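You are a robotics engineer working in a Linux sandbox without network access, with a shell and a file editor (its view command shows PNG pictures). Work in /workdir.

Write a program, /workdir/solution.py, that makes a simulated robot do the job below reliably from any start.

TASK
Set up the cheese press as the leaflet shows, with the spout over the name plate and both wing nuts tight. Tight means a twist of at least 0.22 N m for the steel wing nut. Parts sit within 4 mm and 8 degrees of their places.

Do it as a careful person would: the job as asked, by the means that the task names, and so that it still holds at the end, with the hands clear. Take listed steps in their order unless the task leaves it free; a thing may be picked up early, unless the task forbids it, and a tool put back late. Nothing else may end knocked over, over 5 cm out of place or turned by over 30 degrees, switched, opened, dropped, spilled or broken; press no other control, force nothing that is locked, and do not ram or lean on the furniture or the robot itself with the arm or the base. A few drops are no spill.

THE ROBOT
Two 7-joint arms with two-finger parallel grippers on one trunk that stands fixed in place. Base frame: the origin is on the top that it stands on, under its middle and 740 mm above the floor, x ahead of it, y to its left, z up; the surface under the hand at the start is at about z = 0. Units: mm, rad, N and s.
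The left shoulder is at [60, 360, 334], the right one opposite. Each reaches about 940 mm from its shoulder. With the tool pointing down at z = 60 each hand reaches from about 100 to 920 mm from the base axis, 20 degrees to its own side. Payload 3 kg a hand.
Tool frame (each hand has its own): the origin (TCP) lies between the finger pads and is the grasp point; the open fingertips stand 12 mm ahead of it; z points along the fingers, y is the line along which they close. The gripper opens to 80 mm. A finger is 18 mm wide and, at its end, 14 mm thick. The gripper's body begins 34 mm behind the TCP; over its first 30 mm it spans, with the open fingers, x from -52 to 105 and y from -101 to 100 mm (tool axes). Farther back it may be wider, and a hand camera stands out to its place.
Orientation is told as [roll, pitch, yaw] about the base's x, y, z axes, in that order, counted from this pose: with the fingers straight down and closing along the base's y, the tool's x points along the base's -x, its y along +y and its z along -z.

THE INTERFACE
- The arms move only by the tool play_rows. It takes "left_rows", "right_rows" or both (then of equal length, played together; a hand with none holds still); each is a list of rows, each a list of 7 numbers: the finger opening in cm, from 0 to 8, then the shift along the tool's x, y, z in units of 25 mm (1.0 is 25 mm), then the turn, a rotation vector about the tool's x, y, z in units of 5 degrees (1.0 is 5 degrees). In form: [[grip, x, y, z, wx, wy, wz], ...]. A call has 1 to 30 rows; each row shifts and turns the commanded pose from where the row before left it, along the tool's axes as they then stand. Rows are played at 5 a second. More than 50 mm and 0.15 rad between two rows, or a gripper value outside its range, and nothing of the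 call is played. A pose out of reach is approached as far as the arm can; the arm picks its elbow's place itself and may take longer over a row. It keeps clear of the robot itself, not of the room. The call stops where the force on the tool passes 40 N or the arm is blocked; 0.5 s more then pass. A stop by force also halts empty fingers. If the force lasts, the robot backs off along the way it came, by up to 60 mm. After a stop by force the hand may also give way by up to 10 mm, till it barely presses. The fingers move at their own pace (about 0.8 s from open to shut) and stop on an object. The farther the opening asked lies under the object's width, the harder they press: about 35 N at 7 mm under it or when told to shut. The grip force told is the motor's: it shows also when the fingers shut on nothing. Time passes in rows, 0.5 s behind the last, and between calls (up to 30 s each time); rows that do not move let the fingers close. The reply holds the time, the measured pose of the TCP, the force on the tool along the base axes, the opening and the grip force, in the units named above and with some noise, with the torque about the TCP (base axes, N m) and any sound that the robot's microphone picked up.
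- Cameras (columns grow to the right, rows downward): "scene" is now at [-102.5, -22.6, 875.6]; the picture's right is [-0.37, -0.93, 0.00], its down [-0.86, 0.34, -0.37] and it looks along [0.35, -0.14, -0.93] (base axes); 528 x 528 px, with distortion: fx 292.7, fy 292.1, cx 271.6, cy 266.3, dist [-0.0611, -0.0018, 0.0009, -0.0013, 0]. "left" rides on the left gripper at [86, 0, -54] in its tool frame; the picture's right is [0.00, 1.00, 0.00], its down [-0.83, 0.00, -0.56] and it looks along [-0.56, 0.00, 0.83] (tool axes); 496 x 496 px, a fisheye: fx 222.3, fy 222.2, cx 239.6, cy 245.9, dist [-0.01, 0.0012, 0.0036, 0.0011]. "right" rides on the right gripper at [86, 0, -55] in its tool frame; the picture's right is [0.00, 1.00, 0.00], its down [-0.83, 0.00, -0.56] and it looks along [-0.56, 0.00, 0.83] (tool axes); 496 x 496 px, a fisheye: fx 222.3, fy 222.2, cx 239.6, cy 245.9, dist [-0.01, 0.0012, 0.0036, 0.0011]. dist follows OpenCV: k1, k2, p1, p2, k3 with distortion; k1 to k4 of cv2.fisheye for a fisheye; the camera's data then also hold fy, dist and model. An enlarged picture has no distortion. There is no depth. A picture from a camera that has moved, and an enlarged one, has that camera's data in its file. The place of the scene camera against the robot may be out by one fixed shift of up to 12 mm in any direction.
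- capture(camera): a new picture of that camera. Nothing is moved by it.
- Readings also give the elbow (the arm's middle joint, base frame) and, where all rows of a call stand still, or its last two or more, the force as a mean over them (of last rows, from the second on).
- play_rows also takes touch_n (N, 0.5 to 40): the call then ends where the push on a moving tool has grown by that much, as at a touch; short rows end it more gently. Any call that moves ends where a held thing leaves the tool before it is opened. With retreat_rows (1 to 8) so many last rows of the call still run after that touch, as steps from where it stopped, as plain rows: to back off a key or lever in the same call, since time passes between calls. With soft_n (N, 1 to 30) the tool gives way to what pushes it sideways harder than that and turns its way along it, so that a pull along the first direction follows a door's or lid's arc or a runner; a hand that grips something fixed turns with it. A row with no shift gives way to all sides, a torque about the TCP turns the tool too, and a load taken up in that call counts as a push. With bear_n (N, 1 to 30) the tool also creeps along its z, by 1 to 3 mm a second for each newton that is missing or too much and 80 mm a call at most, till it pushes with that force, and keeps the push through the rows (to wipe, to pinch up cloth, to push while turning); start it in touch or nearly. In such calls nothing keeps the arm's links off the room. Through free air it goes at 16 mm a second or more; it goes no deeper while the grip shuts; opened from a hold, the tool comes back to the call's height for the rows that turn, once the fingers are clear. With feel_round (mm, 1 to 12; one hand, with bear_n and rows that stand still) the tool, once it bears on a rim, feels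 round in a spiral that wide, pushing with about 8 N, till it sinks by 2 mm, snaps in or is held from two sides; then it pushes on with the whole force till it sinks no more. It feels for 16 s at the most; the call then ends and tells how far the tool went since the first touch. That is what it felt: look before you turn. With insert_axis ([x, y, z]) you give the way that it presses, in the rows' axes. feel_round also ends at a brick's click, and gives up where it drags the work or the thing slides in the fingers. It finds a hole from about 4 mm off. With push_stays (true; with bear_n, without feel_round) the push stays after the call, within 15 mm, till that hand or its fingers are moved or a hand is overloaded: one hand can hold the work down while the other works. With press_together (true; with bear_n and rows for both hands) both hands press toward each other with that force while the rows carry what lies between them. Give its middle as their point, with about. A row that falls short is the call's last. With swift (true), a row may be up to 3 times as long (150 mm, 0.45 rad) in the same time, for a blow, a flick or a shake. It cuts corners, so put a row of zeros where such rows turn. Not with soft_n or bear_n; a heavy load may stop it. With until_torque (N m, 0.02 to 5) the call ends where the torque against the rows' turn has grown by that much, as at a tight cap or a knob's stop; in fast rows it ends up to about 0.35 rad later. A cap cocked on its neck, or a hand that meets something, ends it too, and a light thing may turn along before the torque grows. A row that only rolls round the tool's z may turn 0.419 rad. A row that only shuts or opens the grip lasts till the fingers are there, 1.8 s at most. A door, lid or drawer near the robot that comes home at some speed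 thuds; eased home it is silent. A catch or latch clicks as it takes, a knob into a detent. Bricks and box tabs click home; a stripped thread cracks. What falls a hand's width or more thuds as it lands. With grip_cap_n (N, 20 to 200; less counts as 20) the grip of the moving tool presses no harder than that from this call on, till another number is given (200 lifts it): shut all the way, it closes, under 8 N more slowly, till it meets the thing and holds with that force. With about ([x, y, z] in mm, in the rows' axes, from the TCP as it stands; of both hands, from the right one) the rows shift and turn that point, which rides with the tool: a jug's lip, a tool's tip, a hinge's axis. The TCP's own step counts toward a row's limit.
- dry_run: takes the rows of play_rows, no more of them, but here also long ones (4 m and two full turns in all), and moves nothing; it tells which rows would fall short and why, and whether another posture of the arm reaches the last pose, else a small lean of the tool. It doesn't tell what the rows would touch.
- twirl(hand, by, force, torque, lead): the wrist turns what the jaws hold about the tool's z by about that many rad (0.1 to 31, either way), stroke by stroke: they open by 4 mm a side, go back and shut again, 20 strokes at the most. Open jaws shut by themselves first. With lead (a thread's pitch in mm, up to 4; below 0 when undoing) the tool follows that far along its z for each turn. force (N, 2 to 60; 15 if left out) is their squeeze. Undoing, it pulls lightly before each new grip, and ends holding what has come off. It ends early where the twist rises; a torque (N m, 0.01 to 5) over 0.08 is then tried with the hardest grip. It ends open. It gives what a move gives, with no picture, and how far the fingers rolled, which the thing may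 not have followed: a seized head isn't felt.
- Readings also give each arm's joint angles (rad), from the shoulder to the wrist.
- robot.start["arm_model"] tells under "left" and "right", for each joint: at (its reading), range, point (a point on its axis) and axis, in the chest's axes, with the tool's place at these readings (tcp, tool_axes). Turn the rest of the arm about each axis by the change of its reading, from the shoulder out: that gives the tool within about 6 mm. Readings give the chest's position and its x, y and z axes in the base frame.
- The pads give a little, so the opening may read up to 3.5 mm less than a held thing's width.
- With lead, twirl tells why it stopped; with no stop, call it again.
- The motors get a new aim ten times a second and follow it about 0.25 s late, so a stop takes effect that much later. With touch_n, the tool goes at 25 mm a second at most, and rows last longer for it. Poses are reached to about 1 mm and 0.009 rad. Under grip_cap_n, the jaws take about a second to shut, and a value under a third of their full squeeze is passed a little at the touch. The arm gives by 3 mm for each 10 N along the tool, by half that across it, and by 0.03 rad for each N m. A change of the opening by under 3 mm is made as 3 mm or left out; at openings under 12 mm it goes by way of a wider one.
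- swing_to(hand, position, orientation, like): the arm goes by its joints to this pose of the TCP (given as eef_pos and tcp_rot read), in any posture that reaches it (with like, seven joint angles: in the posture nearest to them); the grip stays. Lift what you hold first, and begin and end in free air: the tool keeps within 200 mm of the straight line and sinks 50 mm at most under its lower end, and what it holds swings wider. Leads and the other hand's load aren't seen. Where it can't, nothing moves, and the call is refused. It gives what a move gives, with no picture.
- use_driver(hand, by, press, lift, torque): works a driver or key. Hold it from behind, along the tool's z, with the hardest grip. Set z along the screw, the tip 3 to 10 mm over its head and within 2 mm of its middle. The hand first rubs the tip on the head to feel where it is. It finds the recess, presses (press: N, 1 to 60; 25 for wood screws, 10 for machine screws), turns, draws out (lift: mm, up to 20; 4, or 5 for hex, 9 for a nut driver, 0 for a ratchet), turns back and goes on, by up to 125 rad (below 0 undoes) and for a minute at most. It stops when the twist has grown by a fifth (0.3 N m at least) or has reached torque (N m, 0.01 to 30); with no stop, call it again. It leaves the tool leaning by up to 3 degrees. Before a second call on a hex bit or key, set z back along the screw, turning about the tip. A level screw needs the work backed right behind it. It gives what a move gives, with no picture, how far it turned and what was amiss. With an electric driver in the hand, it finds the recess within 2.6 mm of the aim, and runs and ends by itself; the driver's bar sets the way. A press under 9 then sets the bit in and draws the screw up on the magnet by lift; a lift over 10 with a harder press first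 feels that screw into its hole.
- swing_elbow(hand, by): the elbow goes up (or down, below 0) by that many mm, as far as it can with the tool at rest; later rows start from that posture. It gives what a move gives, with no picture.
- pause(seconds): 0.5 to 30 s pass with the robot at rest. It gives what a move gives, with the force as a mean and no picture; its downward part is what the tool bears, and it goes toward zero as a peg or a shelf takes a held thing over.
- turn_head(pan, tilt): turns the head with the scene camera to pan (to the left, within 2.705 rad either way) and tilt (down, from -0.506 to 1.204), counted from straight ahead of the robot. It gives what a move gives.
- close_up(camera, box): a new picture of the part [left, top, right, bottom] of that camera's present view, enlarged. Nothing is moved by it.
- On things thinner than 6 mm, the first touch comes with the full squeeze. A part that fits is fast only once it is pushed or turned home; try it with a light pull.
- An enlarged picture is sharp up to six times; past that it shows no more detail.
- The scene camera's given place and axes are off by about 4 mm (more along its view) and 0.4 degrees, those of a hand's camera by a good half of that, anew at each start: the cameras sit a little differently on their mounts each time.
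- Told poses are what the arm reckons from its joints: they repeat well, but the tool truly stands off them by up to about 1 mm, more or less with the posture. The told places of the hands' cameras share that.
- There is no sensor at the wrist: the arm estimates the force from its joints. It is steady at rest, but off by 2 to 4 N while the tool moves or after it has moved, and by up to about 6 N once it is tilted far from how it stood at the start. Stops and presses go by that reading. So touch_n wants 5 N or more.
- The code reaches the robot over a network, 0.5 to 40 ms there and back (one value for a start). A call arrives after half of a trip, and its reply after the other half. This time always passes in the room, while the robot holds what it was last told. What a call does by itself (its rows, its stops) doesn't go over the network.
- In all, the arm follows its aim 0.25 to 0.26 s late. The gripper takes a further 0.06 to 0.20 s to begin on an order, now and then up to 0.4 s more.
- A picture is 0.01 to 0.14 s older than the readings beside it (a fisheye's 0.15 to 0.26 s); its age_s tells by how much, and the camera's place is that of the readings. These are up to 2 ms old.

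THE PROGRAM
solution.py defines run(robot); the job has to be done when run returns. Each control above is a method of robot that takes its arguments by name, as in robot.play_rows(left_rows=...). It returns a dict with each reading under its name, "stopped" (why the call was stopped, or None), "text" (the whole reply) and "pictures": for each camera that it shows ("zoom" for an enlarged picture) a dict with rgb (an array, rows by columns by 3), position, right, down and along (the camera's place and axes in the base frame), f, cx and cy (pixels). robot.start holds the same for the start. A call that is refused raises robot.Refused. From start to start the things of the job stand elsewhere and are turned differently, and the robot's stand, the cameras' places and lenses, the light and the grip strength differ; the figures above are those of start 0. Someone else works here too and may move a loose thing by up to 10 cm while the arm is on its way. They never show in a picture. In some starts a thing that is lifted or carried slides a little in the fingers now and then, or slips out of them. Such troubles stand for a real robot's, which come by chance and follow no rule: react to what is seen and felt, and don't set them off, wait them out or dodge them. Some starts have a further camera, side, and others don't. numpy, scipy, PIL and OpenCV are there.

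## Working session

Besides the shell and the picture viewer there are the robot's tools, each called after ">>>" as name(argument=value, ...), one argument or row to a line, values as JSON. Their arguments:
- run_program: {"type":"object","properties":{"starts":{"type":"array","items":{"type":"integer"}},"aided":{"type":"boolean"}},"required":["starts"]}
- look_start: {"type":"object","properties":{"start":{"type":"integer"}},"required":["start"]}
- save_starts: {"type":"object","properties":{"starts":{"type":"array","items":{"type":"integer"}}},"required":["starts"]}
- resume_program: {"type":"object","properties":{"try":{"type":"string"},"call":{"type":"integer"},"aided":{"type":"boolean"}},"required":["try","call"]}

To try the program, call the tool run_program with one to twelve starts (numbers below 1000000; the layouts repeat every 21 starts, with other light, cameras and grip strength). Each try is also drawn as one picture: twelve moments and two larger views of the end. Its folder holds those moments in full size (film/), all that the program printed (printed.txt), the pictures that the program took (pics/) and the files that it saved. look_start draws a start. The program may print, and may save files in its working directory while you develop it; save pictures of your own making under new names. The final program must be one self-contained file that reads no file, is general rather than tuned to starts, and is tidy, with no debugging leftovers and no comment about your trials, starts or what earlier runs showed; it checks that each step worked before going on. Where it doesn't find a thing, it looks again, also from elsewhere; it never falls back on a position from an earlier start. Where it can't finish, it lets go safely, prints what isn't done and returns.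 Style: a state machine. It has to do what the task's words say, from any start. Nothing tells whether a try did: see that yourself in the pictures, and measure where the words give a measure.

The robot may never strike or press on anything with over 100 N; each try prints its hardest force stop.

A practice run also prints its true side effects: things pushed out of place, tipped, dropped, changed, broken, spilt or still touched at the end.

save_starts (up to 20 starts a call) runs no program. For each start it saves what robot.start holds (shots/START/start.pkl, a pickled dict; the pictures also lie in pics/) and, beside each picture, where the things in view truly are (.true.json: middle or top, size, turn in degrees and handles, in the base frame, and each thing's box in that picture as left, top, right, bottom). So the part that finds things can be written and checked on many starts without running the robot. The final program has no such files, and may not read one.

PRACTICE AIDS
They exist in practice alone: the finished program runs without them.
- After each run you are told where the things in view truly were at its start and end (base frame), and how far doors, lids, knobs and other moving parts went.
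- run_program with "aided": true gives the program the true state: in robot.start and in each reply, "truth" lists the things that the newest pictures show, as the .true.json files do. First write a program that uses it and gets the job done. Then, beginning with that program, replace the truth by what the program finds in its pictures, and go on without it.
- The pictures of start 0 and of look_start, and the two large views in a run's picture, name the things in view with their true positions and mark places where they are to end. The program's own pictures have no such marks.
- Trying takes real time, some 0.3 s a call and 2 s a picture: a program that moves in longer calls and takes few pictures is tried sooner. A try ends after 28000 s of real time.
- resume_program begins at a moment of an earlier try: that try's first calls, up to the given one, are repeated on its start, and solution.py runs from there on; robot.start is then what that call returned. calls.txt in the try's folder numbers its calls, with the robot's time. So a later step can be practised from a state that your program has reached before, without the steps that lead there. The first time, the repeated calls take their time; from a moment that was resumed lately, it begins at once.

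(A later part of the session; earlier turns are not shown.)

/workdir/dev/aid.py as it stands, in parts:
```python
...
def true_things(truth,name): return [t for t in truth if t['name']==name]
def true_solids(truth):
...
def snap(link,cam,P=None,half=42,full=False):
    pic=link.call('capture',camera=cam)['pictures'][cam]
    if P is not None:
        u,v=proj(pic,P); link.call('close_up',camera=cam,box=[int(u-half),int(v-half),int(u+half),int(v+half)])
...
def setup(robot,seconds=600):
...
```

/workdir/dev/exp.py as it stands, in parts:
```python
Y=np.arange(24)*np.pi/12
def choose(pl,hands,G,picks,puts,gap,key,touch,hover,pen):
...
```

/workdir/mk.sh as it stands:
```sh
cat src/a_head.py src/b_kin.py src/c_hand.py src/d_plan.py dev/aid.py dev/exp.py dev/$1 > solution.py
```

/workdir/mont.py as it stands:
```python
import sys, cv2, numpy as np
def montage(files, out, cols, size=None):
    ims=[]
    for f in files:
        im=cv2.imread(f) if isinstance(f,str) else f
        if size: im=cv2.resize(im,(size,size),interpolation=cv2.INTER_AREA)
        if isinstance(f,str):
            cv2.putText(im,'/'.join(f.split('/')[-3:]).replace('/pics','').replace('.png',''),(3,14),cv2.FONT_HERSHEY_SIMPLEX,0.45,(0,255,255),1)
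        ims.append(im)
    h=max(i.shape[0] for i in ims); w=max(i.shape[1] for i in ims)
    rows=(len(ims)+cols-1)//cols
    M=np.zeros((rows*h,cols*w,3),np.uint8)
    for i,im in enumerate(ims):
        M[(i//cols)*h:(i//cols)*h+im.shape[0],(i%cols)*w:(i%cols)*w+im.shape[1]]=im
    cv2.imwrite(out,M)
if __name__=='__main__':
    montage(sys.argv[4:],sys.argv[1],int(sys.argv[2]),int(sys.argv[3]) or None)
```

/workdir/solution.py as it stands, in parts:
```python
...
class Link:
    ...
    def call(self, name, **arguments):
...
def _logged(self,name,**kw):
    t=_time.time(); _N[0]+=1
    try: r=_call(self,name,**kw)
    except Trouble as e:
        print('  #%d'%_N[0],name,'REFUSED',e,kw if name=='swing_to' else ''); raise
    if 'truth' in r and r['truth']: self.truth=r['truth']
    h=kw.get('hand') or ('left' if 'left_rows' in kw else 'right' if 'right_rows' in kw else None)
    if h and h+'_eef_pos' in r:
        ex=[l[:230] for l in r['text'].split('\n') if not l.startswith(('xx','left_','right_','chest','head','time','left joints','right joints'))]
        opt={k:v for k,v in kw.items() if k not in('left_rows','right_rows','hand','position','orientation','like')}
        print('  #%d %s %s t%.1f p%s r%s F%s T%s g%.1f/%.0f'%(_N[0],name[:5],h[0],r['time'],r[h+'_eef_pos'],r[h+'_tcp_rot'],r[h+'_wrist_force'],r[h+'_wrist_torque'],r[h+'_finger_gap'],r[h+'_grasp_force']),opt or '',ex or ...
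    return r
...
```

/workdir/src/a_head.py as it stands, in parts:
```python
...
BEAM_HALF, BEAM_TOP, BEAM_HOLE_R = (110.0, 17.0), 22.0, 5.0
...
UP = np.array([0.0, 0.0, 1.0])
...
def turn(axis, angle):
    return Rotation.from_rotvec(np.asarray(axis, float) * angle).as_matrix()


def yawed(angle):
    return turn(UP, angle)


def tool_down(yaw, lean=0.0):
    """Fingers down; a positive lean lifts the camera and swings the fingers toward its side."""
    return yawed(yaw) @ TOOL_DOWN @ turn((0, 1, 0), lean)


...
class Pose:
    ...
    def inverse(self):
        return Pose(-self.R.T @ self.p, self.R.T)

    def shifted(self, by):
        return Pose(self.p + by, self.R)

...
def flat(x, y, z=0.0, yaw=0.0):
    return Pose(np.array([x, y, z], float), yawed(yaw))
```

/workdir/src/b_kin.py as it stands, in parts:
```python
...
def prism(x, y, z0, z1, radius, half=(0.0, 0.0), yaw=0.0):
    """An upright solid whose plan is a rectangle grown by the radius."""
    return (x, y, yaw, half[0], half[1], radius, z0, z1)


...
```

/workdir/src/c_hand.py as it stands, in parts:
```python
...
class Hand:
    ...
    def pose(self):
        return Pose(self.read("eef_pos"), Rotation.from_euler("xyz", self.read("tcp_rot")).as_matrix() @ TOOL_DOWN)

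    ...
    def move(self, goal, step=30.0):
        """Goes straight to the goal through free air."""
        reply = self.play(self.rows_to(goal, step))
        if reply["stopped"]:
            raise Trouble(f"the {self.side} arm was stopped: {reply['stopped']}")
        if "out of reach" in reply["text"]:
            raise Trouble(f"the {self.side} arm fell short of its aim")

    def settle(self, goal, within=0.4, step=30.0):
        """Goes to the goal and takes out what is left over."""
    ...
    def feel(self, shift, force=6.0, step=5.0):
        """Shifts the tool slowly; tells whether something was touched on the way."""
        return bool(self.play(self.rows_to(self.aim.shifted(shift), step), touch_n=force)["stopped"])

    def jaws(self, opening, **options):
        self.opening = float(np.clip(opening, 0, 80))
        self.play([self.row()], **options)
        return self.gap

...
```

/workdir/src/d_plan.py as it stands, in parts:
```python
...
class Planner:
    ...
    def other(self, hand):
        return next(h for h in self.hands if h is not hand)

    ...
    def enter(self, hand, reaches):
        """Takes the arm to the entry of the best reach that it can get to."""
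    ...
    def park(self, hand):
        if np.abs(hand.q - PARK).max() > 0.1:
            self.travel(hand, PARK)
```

View /workdir/pics/m1.png

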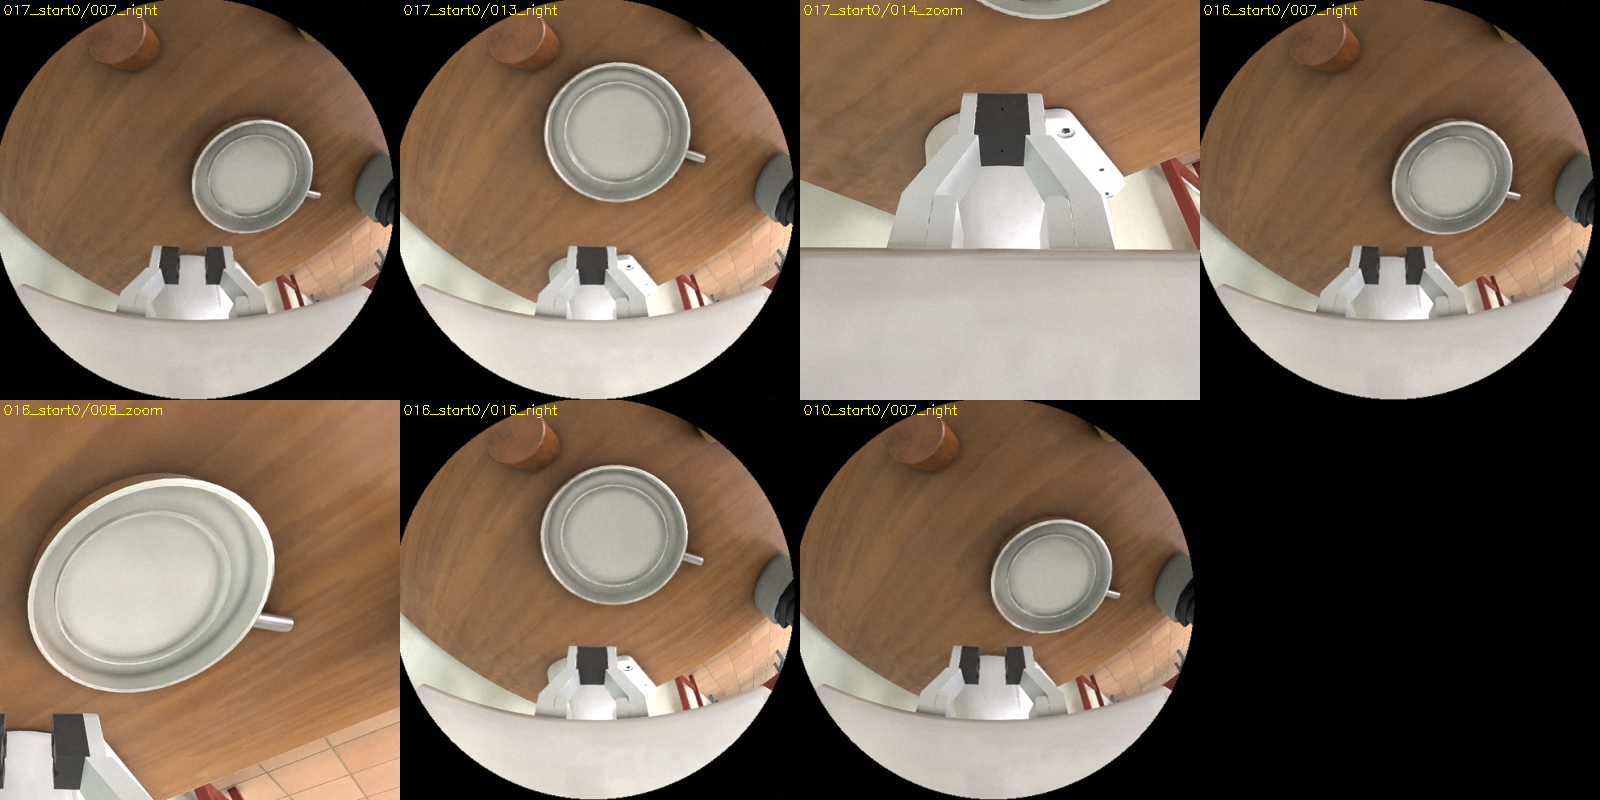

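```bash
cd /workdir; cat > dev/nutx.py <<'E'
def room0():
    T=[dict(name=n,centre=c,yaw=y,size=s,foot_top_z=[0,s[2]]) for n,c,y,s in [('press base',[311,-94,110],-93,[250,170,220]),('drip tray',[203,157,10],-54,[132,160,20]),('cheese press leaflet',[653,-365,133],-91,[420,193,265]),('canning jar',[690,280,84],0,[90,90,168]),('canning jar',[620,-730,63],0,[80,80,126]),('canning jar',[680,400,63],0,[80,80,126])]]
    S=true_solids(T); B=flat(311,-94,0,np.radians(-93))
    S['stack']=[prism(*B.p[:2],0,52,67),prism(*B.p[:2],0,111,47)]; S['beam']=[prism(*B.p[:2],100,174,1,BEAM_HALF,B.yaw)]
    return S,B
def nutgrip(a,f,xc=4.,zc=7.5):
    z=-np.array([0,np.sin(a),np.cos(a)]); y=np.array([f,0,0.]); x=np.cross(y,z); R=np.column_stack([x,y,z])
    s=-np.sign(x[1]) if a>0 else 0
    return Pose(np.array([0,0,16.5])-R@np.array([s*xc,0,zc]),R)
def nuts(link): return true_things(link.truth,'steel wing nut')
def near(link,p): return min(nuts(link),key=lambda t:np.linalg.norm(t['centre']-p))
def tilted(x,y,yaw,rho): return Pose(np.array([x,y,8.5*np.sin(rho)]),yawed(yaw)@turn((1,0,0),rho))
def standup(link,pl,t,spots):
    N=flat(*t['centre'][:2],0,np.radians(t['yaw']))@Pose(np.array([0,11.5,8.5]),turn((1,0,0),np.pi/2))
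    G=[nutgrip(np.radians(a),f) for a in(45,55) for f in(1,-1)]
    puts=[tilted(x,y,a,np.radians(r)) for x,y in spots for a in Y[::2] for r in(15,)]
    c,h,g,ra,w,rb,v=choose(pl,pl.hands,G,[N],puts,56,'none',('table',),80,[0,0,1,1]); print('==',h.side,c,g.p,ra.key,ra.clearance,rb.key,rb.clearance)
    pl.park(pl.other(h)); h.jaws(56); pl.enter(h,[ra]); snap(link,h.side,N.p,40)
    h.settle(w.shifted(UP*15)); snap(link,h.side,N.p,60); h.feel(UP*-15); h.jaws(0); h.move(w.shifted(UP*90),15); snap(link,h.side,h.pose.p,60); print(near(link,h.pose.p))
    h.load=np.array([[0,0,10,15.]]); h.load_tilt=.9; pl.enter(h,[rb]); h.move(v.shifted(UP*10)); h.feel(UP*-13,5,2); print('contact',(h.pose@g.inverse()).p,(v@g.inverse()).p)
    snap(link,h.side,h.pose.p,60); h.jaws(56); h.load=np.zeros((0,4)); h.move(v.shifted(UP*80)); snap(link,h.side,v.p,40); t=near(link,v.p); print(t)
    return t
def regrasp(link,pl,t,rod):
    N=flat(*t['centre'][:2],0,np.radians(t['yaw'])); g=Pose(UP*20,tool_down(np.pi/2))
    c,h,g,ra,w,rb,v=choose(pl,pl.hands,[g],[N,N@flat(0,0,0,np.pi)],[rod@flat(0,0,205,a) for a in Y],56,'none',('rods','beam'),50,[0]); print('==',h.side,c,g.p,ra.key,ra.clearance,rb.key,rb.clearance)
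    pl.park(pl.other(h)); h.jaws(56); pl.enter(h,[ra]); snap(link,h.side,N.p,40)
    h.settle(w.shifted(UP*25)); snap(link,h.side,N.p+UP*10,50); h.feel(UP*-25); h.jaws(0); h.move(w.shifted(UP*90),15); snap(link,h.side,h.pose.p,50); print(near(link,h.pose.p),h.pose.p)
    h.load=np.array([[0,0,10,15.]]); pl.enter(h,[rb]); h.settle(v.shifted(UP*21)); snap(link,h.side,h.pose.p+UP*-15,50); print(near(link,h.pose.p),h.pose.p)
    return h
E
cat dev/nutx.py - > dev/e7.py <<'E'
def run(robot):
    link,L,R,pl=setup(robot); pl.solids,B=room0()
    t=standup(link,pl,dict(centre=[261,-504,9],yaw=119),[(330,-450),(400,-400)])
    h=regrasp(link,pl,t,B@flat(88,0))
    h.feel(UP*-20,5,2); snap(link,h.side,h.pose.p+UP*-15,50); print(near(link,h.pose.p),h.pose.p)
E
sh mk.sh e7.py
```

```text
(no output)
```

>>> resume_program(
  try="017_start0",
  call=166,
  aided=true,
)

```text
start 0: the program ran to its end; ended at 244 s after 54 calls; force stops 0; side effects: sk press nut1 is still touched; picture: runs/018_start0/film.png
truly, at the start (base frame, mm): press base middle [311.0, -94.0, 110.0], turned -93.0 degrees; drip tray middle [141.0, 159.0, 10.0], turned -54.0 degrees; curd hoop middle [522.0, -27.0, 38.0], turned 119.0 degrees; follower disc middle [173.0, -608.0, 18.0], turned -178.0 degrees; pusher block middle [327.0, 158.0, 26.0], turned -165.0 degrees; press beam middle [407.0, -448.0, 11.0], turned 57.0 degrees; press spring middle [288.0, -387.0, 16.0], turned 48.0 degrees; press spring middle [215.0, -255.0, 16.0], turned 158.0 degrees; steel wing nut middle [142.0, -194.0, 9.0], turned -22.0 degrees; steel wing nut middle [261.0, -504.0, 9.0], turned 119.0 degrees; cheese press leaflet middle [653.0, -365.0, 133.0], turned -91.0 degrees; canning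 jar middle [690.0, 280.0, 84.0], turned -76.0 degrees; canning jar middle [620.0, -730.0, 63.0], turned -104.0 degrees; canning jar middle [680.0, 400.0, 63.0], turned -90.0 degrees
truly, at the end (base frame, mm): press base middle [311.0, -94.0, 110.0], turned -93.0 degrees; drip tray middle [203.0, 157.0, 10.0], turned -54.0 degrees; curd hoop middle [311.0, -95.0, 70.0], turned 87.0 degrees; follower disc middle [312.0, -94.0, 98.0], turned 146.0 degrees; pusher block middle [311.0, -94.0, 118.0], turned 177.0 degrees; press beam middle [311.0, -94.0, 155.0], turned -93.0 degrees; press spring middle [315.0, -7.0, 182.0], turned -20.0 degrees; press spring middle [306.0, -182.0, 182.0], turned -153.0 degrees; steel wing nut middle [142.0, -194.0, 9.0], turned -22.0 degrees; steel wing nut middle [305.0, -182.0, 221.0], turned 87.0 degrees; cheese press leaflet middle [653.0, -365.0, 133.0], turned -91.0 degrees
.1  110.2]
  #41 swing_to REFUSED swing_to was refused: it found no way there; nothing moved {'hand': 'right', 'position': [514.625899516159, -306.75660047148887, 255.74073263456376], 'orientation': [-0.6489541616287269, -0.3532008589228899, 1.573515429031055], 'like': [-0.6745231876681533, -0.39945462921427616, 0.8849635385619767, 2.6941026452640884, 1.716029965374264, 0.4031542894857185, -2.733907410768258]}
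  #42 swing_to REFUSED swing_to was refused: it found no way there; nothing moved {'hand': 'right', 'position': [463.891558930443, -442.4086525209271, 173.66454676039245], 'orientation': [-0.2897320072212052, -0.46935871609187685, 0.4480752026179634], 'like': [-0.8907615938340767, -0.07122731460713808, 0.9004817692809883, 2.6270513226320444, 2.196014982687132, -0.032422855257140754, -2.5579537053841293]}
  #43 swing r t234.0 p[398.2, -465.8, 132.6] r[-0.094, -0.299, -0.094] F[-0.5, 0.5, 0.4] T[0.09, 0.15, 0.08] g41.2/35   qerr 0.04 [-1.01  0.09  0.93  2.6   2.4  -0.25 -2.43]
  #44 swing r t235.0 p[464.3, -441.7, 173.3] r[-0.29, -0.468, 0.445] F[-2.2, -1.4, 1.8] T[0.2, -0.09, 0.32] g41.2/35   qerr 0.06 [-0.94 -0.07  0.96  2.63  2.19 -0.03 -2.54]
  #45 swing r t236.8 p[514.7, -306.1, 255.3] r[-0.653, -0.354, 1.571] F[-1.2, -1.1, 2.0] T[0.02, 0.12, 0.07] g41.2/35   qerr 0.04 [-0.63 -0.38  0.85  2.69  1.72  0.38 -2.75]
  #46 swing r t239.1 p[306.8, -181.8, 274.9] r[0.005, 0.0, 3.091] F[-0.3, 1.3, 0.4] T[0.03, -0.05, 0.07] g41.2/35   qerr 0.07 [-0.17 -0.99  0.8   2.83  0.69  1.22 -3.03]
  #47 play_ r t239.8 p[306.4, -182.1, 245.4] r[0.002, 0.0, 3.089] F[-2.0, 1.8, 3.7] T[-0.14, -0.33, 0.03] g41.2/35    
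  #48 play_ r t240.6 p[306.9, -181.4, 246.5] r[0.002, 0.0, 3.091] F[-3.4, 0.1, 3.1] T[-0.04, -0.43, -0.05] g41.2/35    
  #49 play_ r t241.3 p[306.7, -181.5, 246.2] r[0.002, 0.0, 3.089] F[-2.7, 1.1, 3.4] T[-0.02, -0.25, 0.08] g41.2/35    
{'name': 'steel wing nut', 'centre': [306.0, -181.0, 238.0], 'size': [42.0, 17.0, 23.0], 'yaw': 87.0, 'tilt': 0, 'foot_top_z': [227.0, 250.0]} [ 306.7 -181.5  246.2]
  #52 play_ r t243.9 p[305.9, -182.1, 228.7] r[0.002, 0.0, 3.089] F[-1.5, 0.6, 2.7] T[0.0, -0.25, 0.23] g41.2/35 {'touch_n': 5} ["stopped in row 10 (right hand): the force on the tool changed by as much as was asked; the commanded pose now lies on the row's line, as far along as the tool got"]  
{'name': 'steel wing nut', 'centre': [305.0, -182.0, 221.0], 'size': [42.0, 17.0, 23.0], 'yaw': 87.0, 'tilt': 0, 'foot_top_z': [209.0, 232.0]} [ 305.9 -182.1  228.7]
```

```bash
cd /workdir; d=$(ls -d runs/* | tail -1); echo $d; grep -vE '^  #' $d/printed.txt | cut -c1-330; tail -3 $d/calls.txt; python mont.py pics/m1.png 4 400 $d/pics/*_zoom.png
```

```text
runs/018_start0
== right 4.974060360942882 [ 0.    8.13 18.97] [-0.14  0.35 -0.16  2.73 -0.72  0.79 -0.12] 13.409902572631836 [-0.37  0.3   0.01  2.69  0.13  0.68 -3.09] 13.290603637695312
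{'name': 'steel wing nut', 'centre': [261.0, -503.0, 99.0], 'size': [42.0, 17.0, 23.0], 'yaw': 118.0, 'tilt': 90, 'foot_top_z': [90.0, 107.0]}
contact [ 330.5  -449.69    1.46] [ 330.  -450.     2.2]
{'name': 'steel wing nut', 'centre': [331.0, -450.0, 12.0], 'size': [42.0, 17.0, 23.0], 'yaw': -121.0, 'tilt': 0, 'foot_top_z': [0.0, 23.0]}
== right 4.914213253446212 [ 0.  0. 20.] [-0.5   0.44  0.36  2.56  2.41 -0.23 -2.05] 38.92462158203125 [-0.24 -0.98  0.98  2.89  0.87  1.12 -3.11] 39.0
{'name': 'steel wing nut', 'centre': [331.0, -450.0, 102.0], 'size': [42.0, 17.0, 23.0], 'yaw': -121.0, 'tilt': 0, 'foot_top_z': [91.0, 114.0]} [ 330.7 -450.1  110.2]
{'name': 'steel wing nut', 'centre': [306.0, -181.0, 238.0], 'size': [42.0, 17.0, 23.0], 'yaw': 87.0, 'tilt': 0, 'foot_top_z': [227.0, 250.0]} [ 306.7 -181.5  246.2]
{'name': 'steel wing nut', 'centre': [305.0, -182.0, 221.0], 'size': [42.0, 17.0, 23.0], 'yaw': 87.0, 'tilt': 0, 'foot_top_z': [209.0, 232.0]} [ 305.9 -182.1  228.7]
215 243.9 s play_rows
216 243.9 s capture
217 243.9 s close_up
```

View /workdir/pics/m1.png

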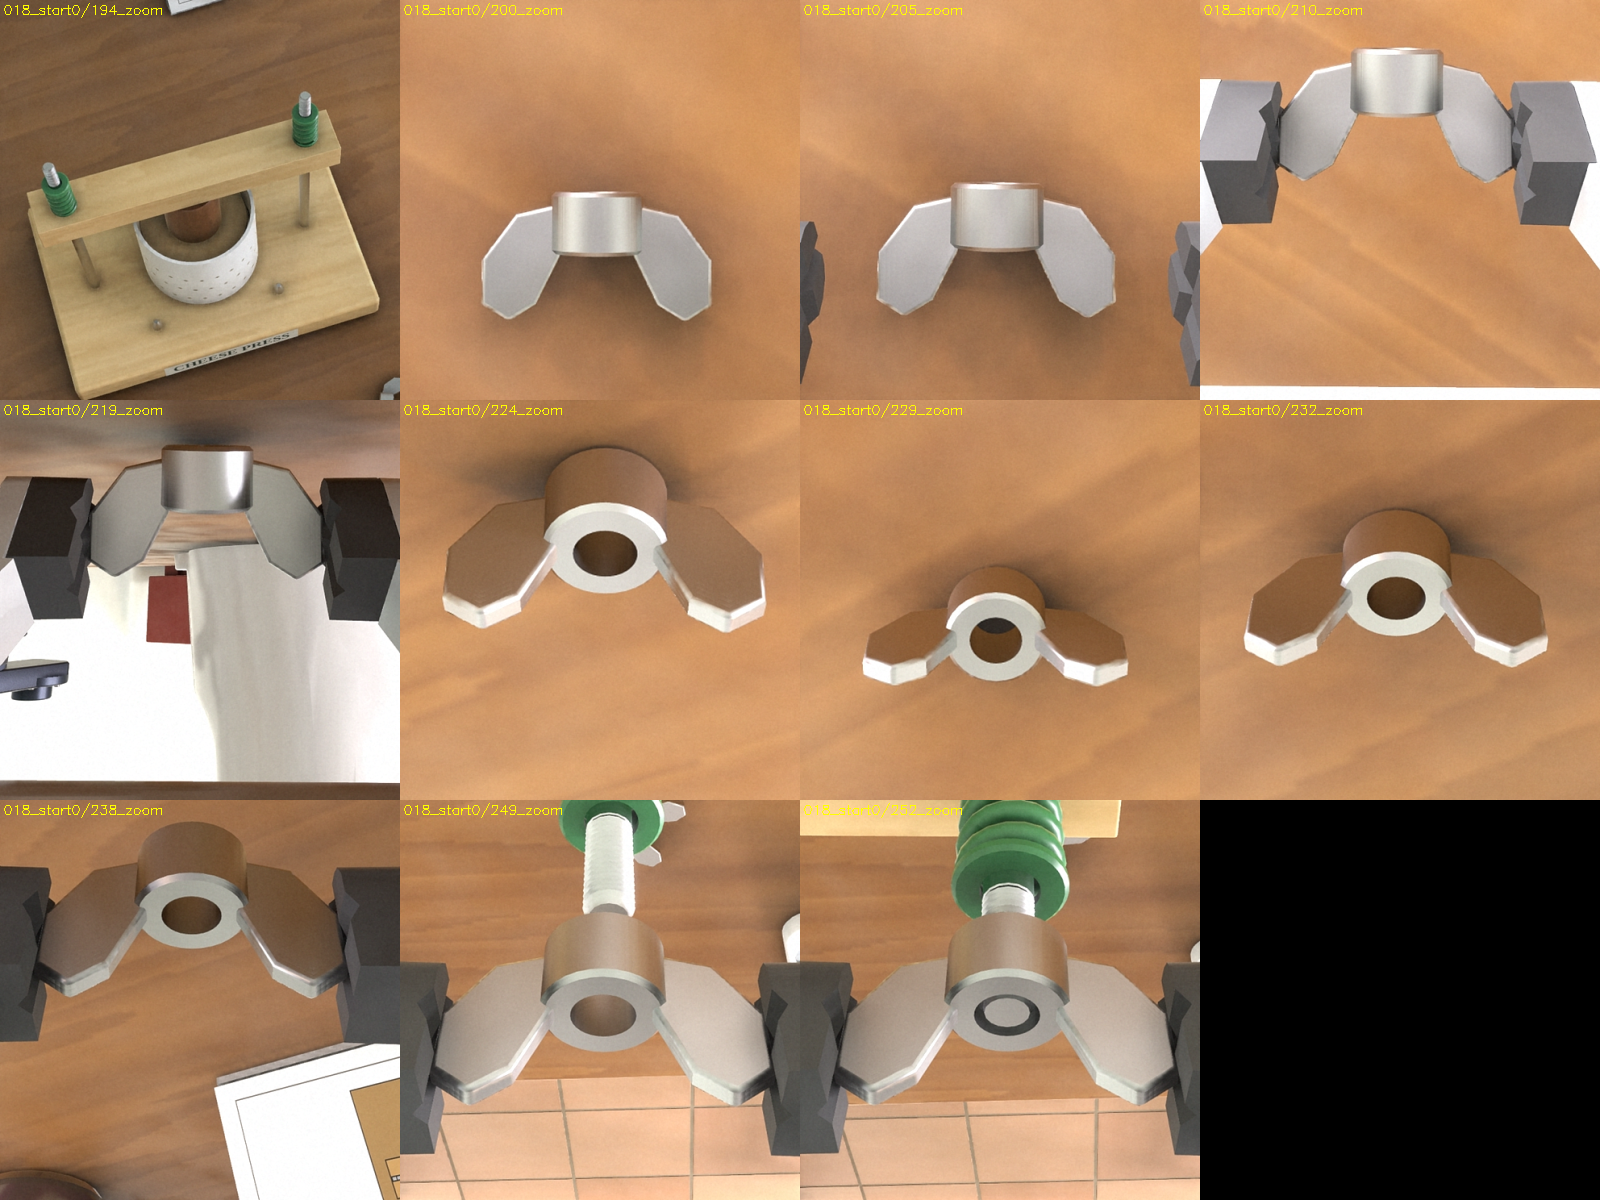

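```bash
cd /workdir; cat dev/nutx.py - > dev/e8.py <<'E'
def state(link,h):
    link.call('capture',camera='scene'); print([(t['name'][6:],t['centre'],t['yaw'],t['tilt'],t['foot_top_z']) for t in link.truth if t['name'] in('steel wing nut','press spring','press beam','press base','follower disc') and t['centre'][2]>30])
def run(robot):
    link,L,R,pl=setup(robot); pl.solids,B=room0(); h=R; print(h.q)
    for k in range(6):
        r=link.call('twirl',hand='right',by=12.6,force=15,torque=0.3,lead=1.25); print(h.q); state(link,h)
        if k==0: print(r.keys()); snap(link,h.side,h.pose.p+UP*-15,50)
        if 'torque' in r['text'].split('\n')[0] or r['stopped']: break
    snap(link,h.side,h.pose.p+UP*-15,50)
E
sh mk.sh e8.py; sed -i 's/ex=\[l\[:230\]/ex=[l[:330]/' solution.py
```

```text
(no output)
```

>>> resume_program(
  try="018_start0",
  call=217,
  aided=true,
)

```text
start 0: the program ran to its end; ended at 427 s after 12 calls; force stops 0; side effects: sk press nut1 is still touched; picture: runs/019_start0/film.png
truly, at the start (base frame, mm): press base middle [311.0, -94.0, 110.0], turned -93.0 degrees; drip tray middle [141.0, 159.0, 10.0], turned -54.0 degrees; curd hoop middle [522.0, -27.0, 38.0], turned 119.0 degrees; follower disc middle [173.0, -608.0, 18.0], turned -178.0 degrees; pusher block middle [327.0, 158.0, 26.0], turned -165.0 degrees; press beam middle [407.0, -448.0, 11.0], turned 57.0 degrees; press spring middle [288.0, -387.0, 16.0], turned 48.0 degrees; press spring middle [215.0, -255.0, 16.0], turned 158.0 degrees; steel wing nut middle [142.0, -194.0, 9.0], turned -22.0 degrees; steel wing nut middle [261.0, -504.0, 9.0], turned 119.0 degrees; cheese press leaflet middle [653.0, -365.0, 133.0], turned -91.0 degrees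; canning jar middle [690.0, 280.0, 84.0], turned -76.0 degrees; canning jar middle [620.0, -730.0, 63.0], turned -104.0 degrees; canning jar middle [680.0, 400.0, 63.0], turned -90.0 degrees
truly, at the end (base frame, mm): press base middle [311.0, -94.0, 110.0], turned -93.0 degrees; drip tray middle [203.0, 157.0, 10.0], turned -54.0 degrees; curd hoop middle [311.0, -95.0, 70.0], turned 87.0 degrees; follower disc middle [312.0, -94.0, 98.0], turned 146.0 degrees; pusher block middle [311.0, -94.0, 118.0], turned 177.0 degrees; press beam middle [311.0, -94.0, 155.0], turned -93.0 degrees; press spring middle [315.0, -7.0, 182.0], turned -20.0 degrees; press spring middle [306.0, -183.0, 182.0], turned -153.0 degrees; steel wing nut middle [142.0, -194.0, 9.0], turned -22.0 degrees; steel wing nut middle [305.0, -182.0, 213.0], turned -119.0 degrees; cheese press leaflet middle [653.0, -365.0, 133.0], turned -91.0 degrees
spring', [306.0, -183.0, 182.0], -153.0, 0, [166.0, 198.0]), ('wing nut', [305.0, -182.0, 219.0], 79.0, 0, [207.0, 230.0])]
dict_keys(['stopped', 'text', 'time', 'left_eef_pos', 'left_tcp_rot', 'left_wrist_force', 'left_mean force', 'left_wrist_torque', 'left_finger_gap', 'left_grasp_force', 'left_joint angles', 'left_elbow', 'right_eef_pos', 'right_tcp_rot', 'right_wrist_force', 'right_mean force', 'right_wrist_torque', 'right_finger_gap', 'right_grasp_force', 'right_joint angles', 'right_elbow', 'chest position', 'chest axes', 'head pan, tilt', 'fingers rolled', 'strokes', 'truth', 'pictures'])
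  #5 twirl r t339.7 p[305.9, -182.0, 231.8] r[0.006, 0.014, -0.138] F[-0.3, 0.5, 2.5] T[-0.03, 0.11, 0.16] g62.0/0 {'by': 12.6, 'force': 15, 'torque': 0.3, 'lead': 1.25} ['fingers rolled: 12.601', 'strokes: 6']  
[ 0.28 -0.68  0.39  2.94  0.34  0.88  0.51]
[('base', [311.0, -94.0, 110.0], -93.0, 0, [0.0, 220.0]), ('er disc', [312.0, -94.0, 98.0], 146.0, 0, [80.0, 115.0]), ('beam', [311.0, -94.0, 155.0], -93.0, 0, [144.0, 166.0]), ('spring', [315.0, -7.0, 182.0], -20.0, 0, [166.0, 198.0]), ('spring', [306.0, -183.0, 182.0], -153.0, 0, [166.0, 198.0]), ('wing nut', [305.0, -182.0, 216.0], 77.0, 0, [205.0, 228.0])]
  #7 twirl r t393.4 p[305.6, -182.3, 229.2] r[0.014, 0.019, -0.183] F[0.6, -0.2, 1.7] T[0.02, 0.16, 0.05] g62.0/0 {'by': 12.6, 'force': 15, 'torque': 0.3, 'lead': 1.25} ['fingers rolled: 12.601', 'strokes: 6']  
[ 0.33 -0.66  0.33  2.95  0.3   0.86  0.58]
[('base', [311.0, -94.0, 110.0], -93.0, 0, [0.0, 220.0]), ('er disc', [312.0, -94.0, 98.0], 146.0, 0, [80.0, 115.0]), ('beam', [311.0, -94.0, 155.0], -93.0, 0, [144.0, 166.0]), ('spring', [315.0, -7.0, 182.0], -20.0, 0, [166.0, 198.0]), ('spring', [306.0, -183.0, 182.0], -153.0, 0, [166.0, 198.0]), ('wing nut', [305.0, -182.0, 214.0], 77.0, 0, [202.0, 225.0])]
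  #9 twirl r t427.0 p[305.8, -181.4, 225.8] r[0.011, -0.002, 0.62] F[-1.2, 0.7, 3.2] T[0.1, -0.24, 0.63] g12.0/18 {'by': 12.6, 'force': 15, 'torque': 0.3, 'lead': 1.25} ['fingers rolled: 3.124', 'strokes: 3', 'stopped: the grip shut on nothing']  
[ 0.48 -0.64  0.18  2.96  0.16  0.81 -0.11]
[('base', [311.0, -94.0, 110.0], -93.0, 0, [0.0, 220.0]), ('er disc', [312.0, -94.0, 98.0], 146.0, 0, [80.0, 115.0]), ('beam', [311.0, -94.0, 155.0], -93.0, 0, [144.0, 166.0]), ('spring', [315.0, -7.0, 182.0], -20.0, 0, [166.0, 198.0]), ('spring', [306.0, -183.0, 182.0], -153.0, 0, [166.0, 198.0]), ('wing nut', [305.0, -182.0, 213.0], -119.0, 0, [202.0, 225.0])]
```

```bash
cd /workdir; cat >> dev/nutx.py <<'E'
def state(link):
    link.call('capture',camera='scene'); print('ST',[(t['name'][6:],t['centre'],t['yaw'],t['tilt'],t['foot_top_z']) for t in link.truth if t['name'] in('steel wing nut','press spring','press beam','press base') and t['centre'][2]>30])
def direct(link,pl,t,rod):
    N=flat(*t['centre'][:2],0,np.radians(t['yaw']))@Pose(np.array([0,11.5,8.5]),turn((1,0,0),np.pi/2))
    G=[nutgrip(np.radians(a),f,4*(90-a)/45) for a in(45,62,75,90) for f in(1,-1)]
    c,h,g,ra,w,rb,v=choose(pl,pl.hands,G,[N],[rod@flat(0,0,209,a) for a in Y],56,'none',('rods','beam'),45,[0]*8); print('==',h.side,c,g.p,g.R,ra.key,ra.clearance,rb.key,rb.clearance)
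    pl.park(pl.other(h)); h.jaws(56); pl.enter(h,[ra]); snap(link,h.side,N.p,40)
    h.settle(w.shifted(UP*15)); h.feel(UP*-15); h.jaws(0); h.move(w.shifted(UP*90),15); snap(link,h.side,h.pose.p,60); print(near(link,h.pose.p))
    h.load=np.array([[0,0,10,15.]]); h.load_tilt=1.5; pl.enter(h,[rb]); h.settle(v.shifted(UP*17)); snap(link,h.side,rod.p+UP*225,50); print(near(link,h.pose.p))
    h.feel(UP*-20,5,2); print('contact',(h.pose@g.inverse()).p,(v@g.inverse()).p)
    snap(link,h.side,rod.p+UP*220,50); h.jaws(56); h.load=np.zeros((0,4)); h.move(v.shifted(UP*45)); state(link)
    return (v@g.inverse()).yaw
E
cat dev/nutx.py - > dev/e8.py <<'E'
def run(robot):
    link,L,R,pl=setup(robot); pl.solids,B=room0(); h=R
    R.jaws(56); R.move(R.aim.shifted(UP*50)); state(link)
    yaw=direct(link,pl,dict(centre=[142,-194,9],yaw=-22),B@flat(-88,0))
    pl.park(L); pl.park(R); state(link)
E
sh mk.sh e8.py
```

```text
(no output)
```

>>> resume_program(
  try="018_start0",
  call=217,
  aided=true,
)

```text
start 0: the program crashed; ended at 244 s after 3 calls; force stops 0; side effects: none; picture: runs/020_start0/film.png
truly, at the start (base frame, mm): press base middle [311.0, -94.0, 110.0], turned -93.0 degrees; drip tray middle [141.0, 159.0, 10.0], turned -54.0 degrees; curd hoop middle [522.0, -27.0, 38.0], turned 119.0 degrees; follower disc middle [173.0, -608.0, 18.0], turned -178.0 degrees; pusher block middle [327.0, 158.0, 26.0], turned -165.0 degrees; press beam middle [407.0, -448.0, 11.0], turned 57.0 degrees; press spring middle [288.0, -387.0, 16.0], turned 48.0 degrees; press spring middle [215.0, -255.0, 16.0], turned 158.0 degrees; steel wing nut middle [142.0, -194.0, 9.0], turned -22.0 degrees; steel wing nut middle [261.0, -504.0, 9.0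], turned 119.0 degrees; cheese press leaflet middle [653.0, -365.0, 133.0], turned -91.0 degrees; canning jar middle [690.0, 280.0, 84.0], turned -76.0 degrees; canning jar middle [620.0, -730.0, 63.0], turned -104.0 degrees; canning jar middle [680.0, 400.0, 63.0], turned -90.0 degrees
truly, at the end (base frame, mm): press base middle [311.0, -94.0, 110.0], turned -93.0 degrees; drip tray middle [203.0, 157.0, 10.0], turned -54.0 degrees; curd hoop middle [311.0, -95.0, 70.0], turned 87.0 degrees; follower disc middle [312.0, -94.0, 98.0], turned 146.0 degrees; pusher block middle [311.0, -94.0, 118.0], turned 177.0 degrees; press beam middle [311.0, -94.0, 155.0], turned -93.0 degrees; press spring middle [315.0, -7.0, 182.0], turned -20.0 degrees; press spring middle [306.0, -183.0, 182.0], turned -153.0 degrees; steel wing nut middle [142.0, -194.0, 9.0], turned -22.0 degrees; steel wing nut middle [305.0, -182.0, 221.0], turned 82.0 degrees; cheese press leaflet middle [653.0, -365.0, 133.0], turned -91.0 degrees
  #1 play_ r t242.4 p[306.5, -181.8, 237.9] r[-0.004, 0.0, 3.088] F[-0.3, 0.4, 2.5] T[0.16, 0.15, 0.09] g56.2/0    
  #2 play_ r t243.5 p[306.0, -182.4, 288.2] r[-0.004, 0.002, 3.086] F[-1.5, 0.7, 0.6] T[0.04, -0.03, 0.11] g56.2/0    
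ST [('base', [311.0, -94.0, 110.0], -93.0, 0, [0.0, 220.0]), ('beam', [311.0, -94.0, 155.0], -93.0, 0, [144.0, 166.0]), ('spring', [315.0, -7.0, 182.0], -20.0, 0, [166.0, 198.0]), ('spring', [306.0, -183.0, 182.0], -153.0, 0, [166.0, 198.0]), ('wing nut', [305.0, -182.0, 221.0], 82.0, 0, [209.0, 232.0])]
Traceback (most recent call last):
  File "solution.py", line 687, in run
    yaw=direct(link,pl,dict(centre=[142,-194,9],yaw=-22),B@flat(-88,0))
  File "solution.py", line 677, in direct
    c,h,g,ra,w,rb,v=choose(pl,pl.hands,G,[N],[rod@flat(0,0,209,a) for a in Y],56,'none',('rods','beam'),45,[0]*8); print('==',h.side,c,g.p,g.R,ra.key,ra.clearance,rb.key,rb.clearance)
                    ~~~~~~^^^^^^^^^^^^^^^^^^^^^^^^^^^^^^^^^^^^^^^^^^^^^^^^^^^^^^^^^^^^^^^^^^^^^^^^^^^^^^^^^^^^^^^
  File "solution.py", line 623, in choose
    return min(out,key=lambda o:o[0])
ValueError: min() iterable argument is empty
```

```bash
cd /workdir; d=$(ls -d runs/* | tail -1); echo $d; grep -vE '^  #' $d/printed.txt | cut -c1-400; tail -1 $d/calls.txt; python mont.py pics/m1.png 4 400 $(ls $d/pics/*_zoom.png | tail -4)
```

```text
runs/020_start0
ST [('base', [311.0, -94.0, 110.0], -93.0, 0, [0.0, 220.0]), ('beam', [311.0, -94.0, 155.0], -93.0, 0, [144.0, 166.0]), ('spring', [315.0, -7.0, 182.0], -20.0, 0, [166.0, 198.0]), ('spring', [306.0, -183.0, 182.0], -153.0, 0, [166.0, 198.0]), ('wing nut', [305.0, -182.0, 221.0], 82.0, 0, [209.0, 232.0])]
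Traceback (most recent call last):
  File "solution.py", line 687, in run
    yaw=direct(link,pl,dict(centre=[142,-194,9],yaw=-22),B@flat(-88,0))
  File "solution.py", line 677, in direct
    c,h,g,ra,w,rb,v=choose(pl,pl.hands,G,[N],[rod@flat(0,0,209,a) for a in Y],56,'none',('rods','beam'),45,[0]*8); print('==',h.side,c,g.p,g.R,ra.key,ra.clearance,rb.key,rb.clearance)
                    ~~~~~~^^^^^^^^^^^^^^^^^^^^^^^^^^^^^^^^^^^^^^^^^^^^^^^^^^^^^^^^^^^^^^^^^^^^^^^^^^^^^^^^^^^^^^^
  File "solution.py", line 623, in choose
    return min(out,key=lambda o:o[0])
ValueError: min() iterable argument is empty
220 243.5 s capture
```

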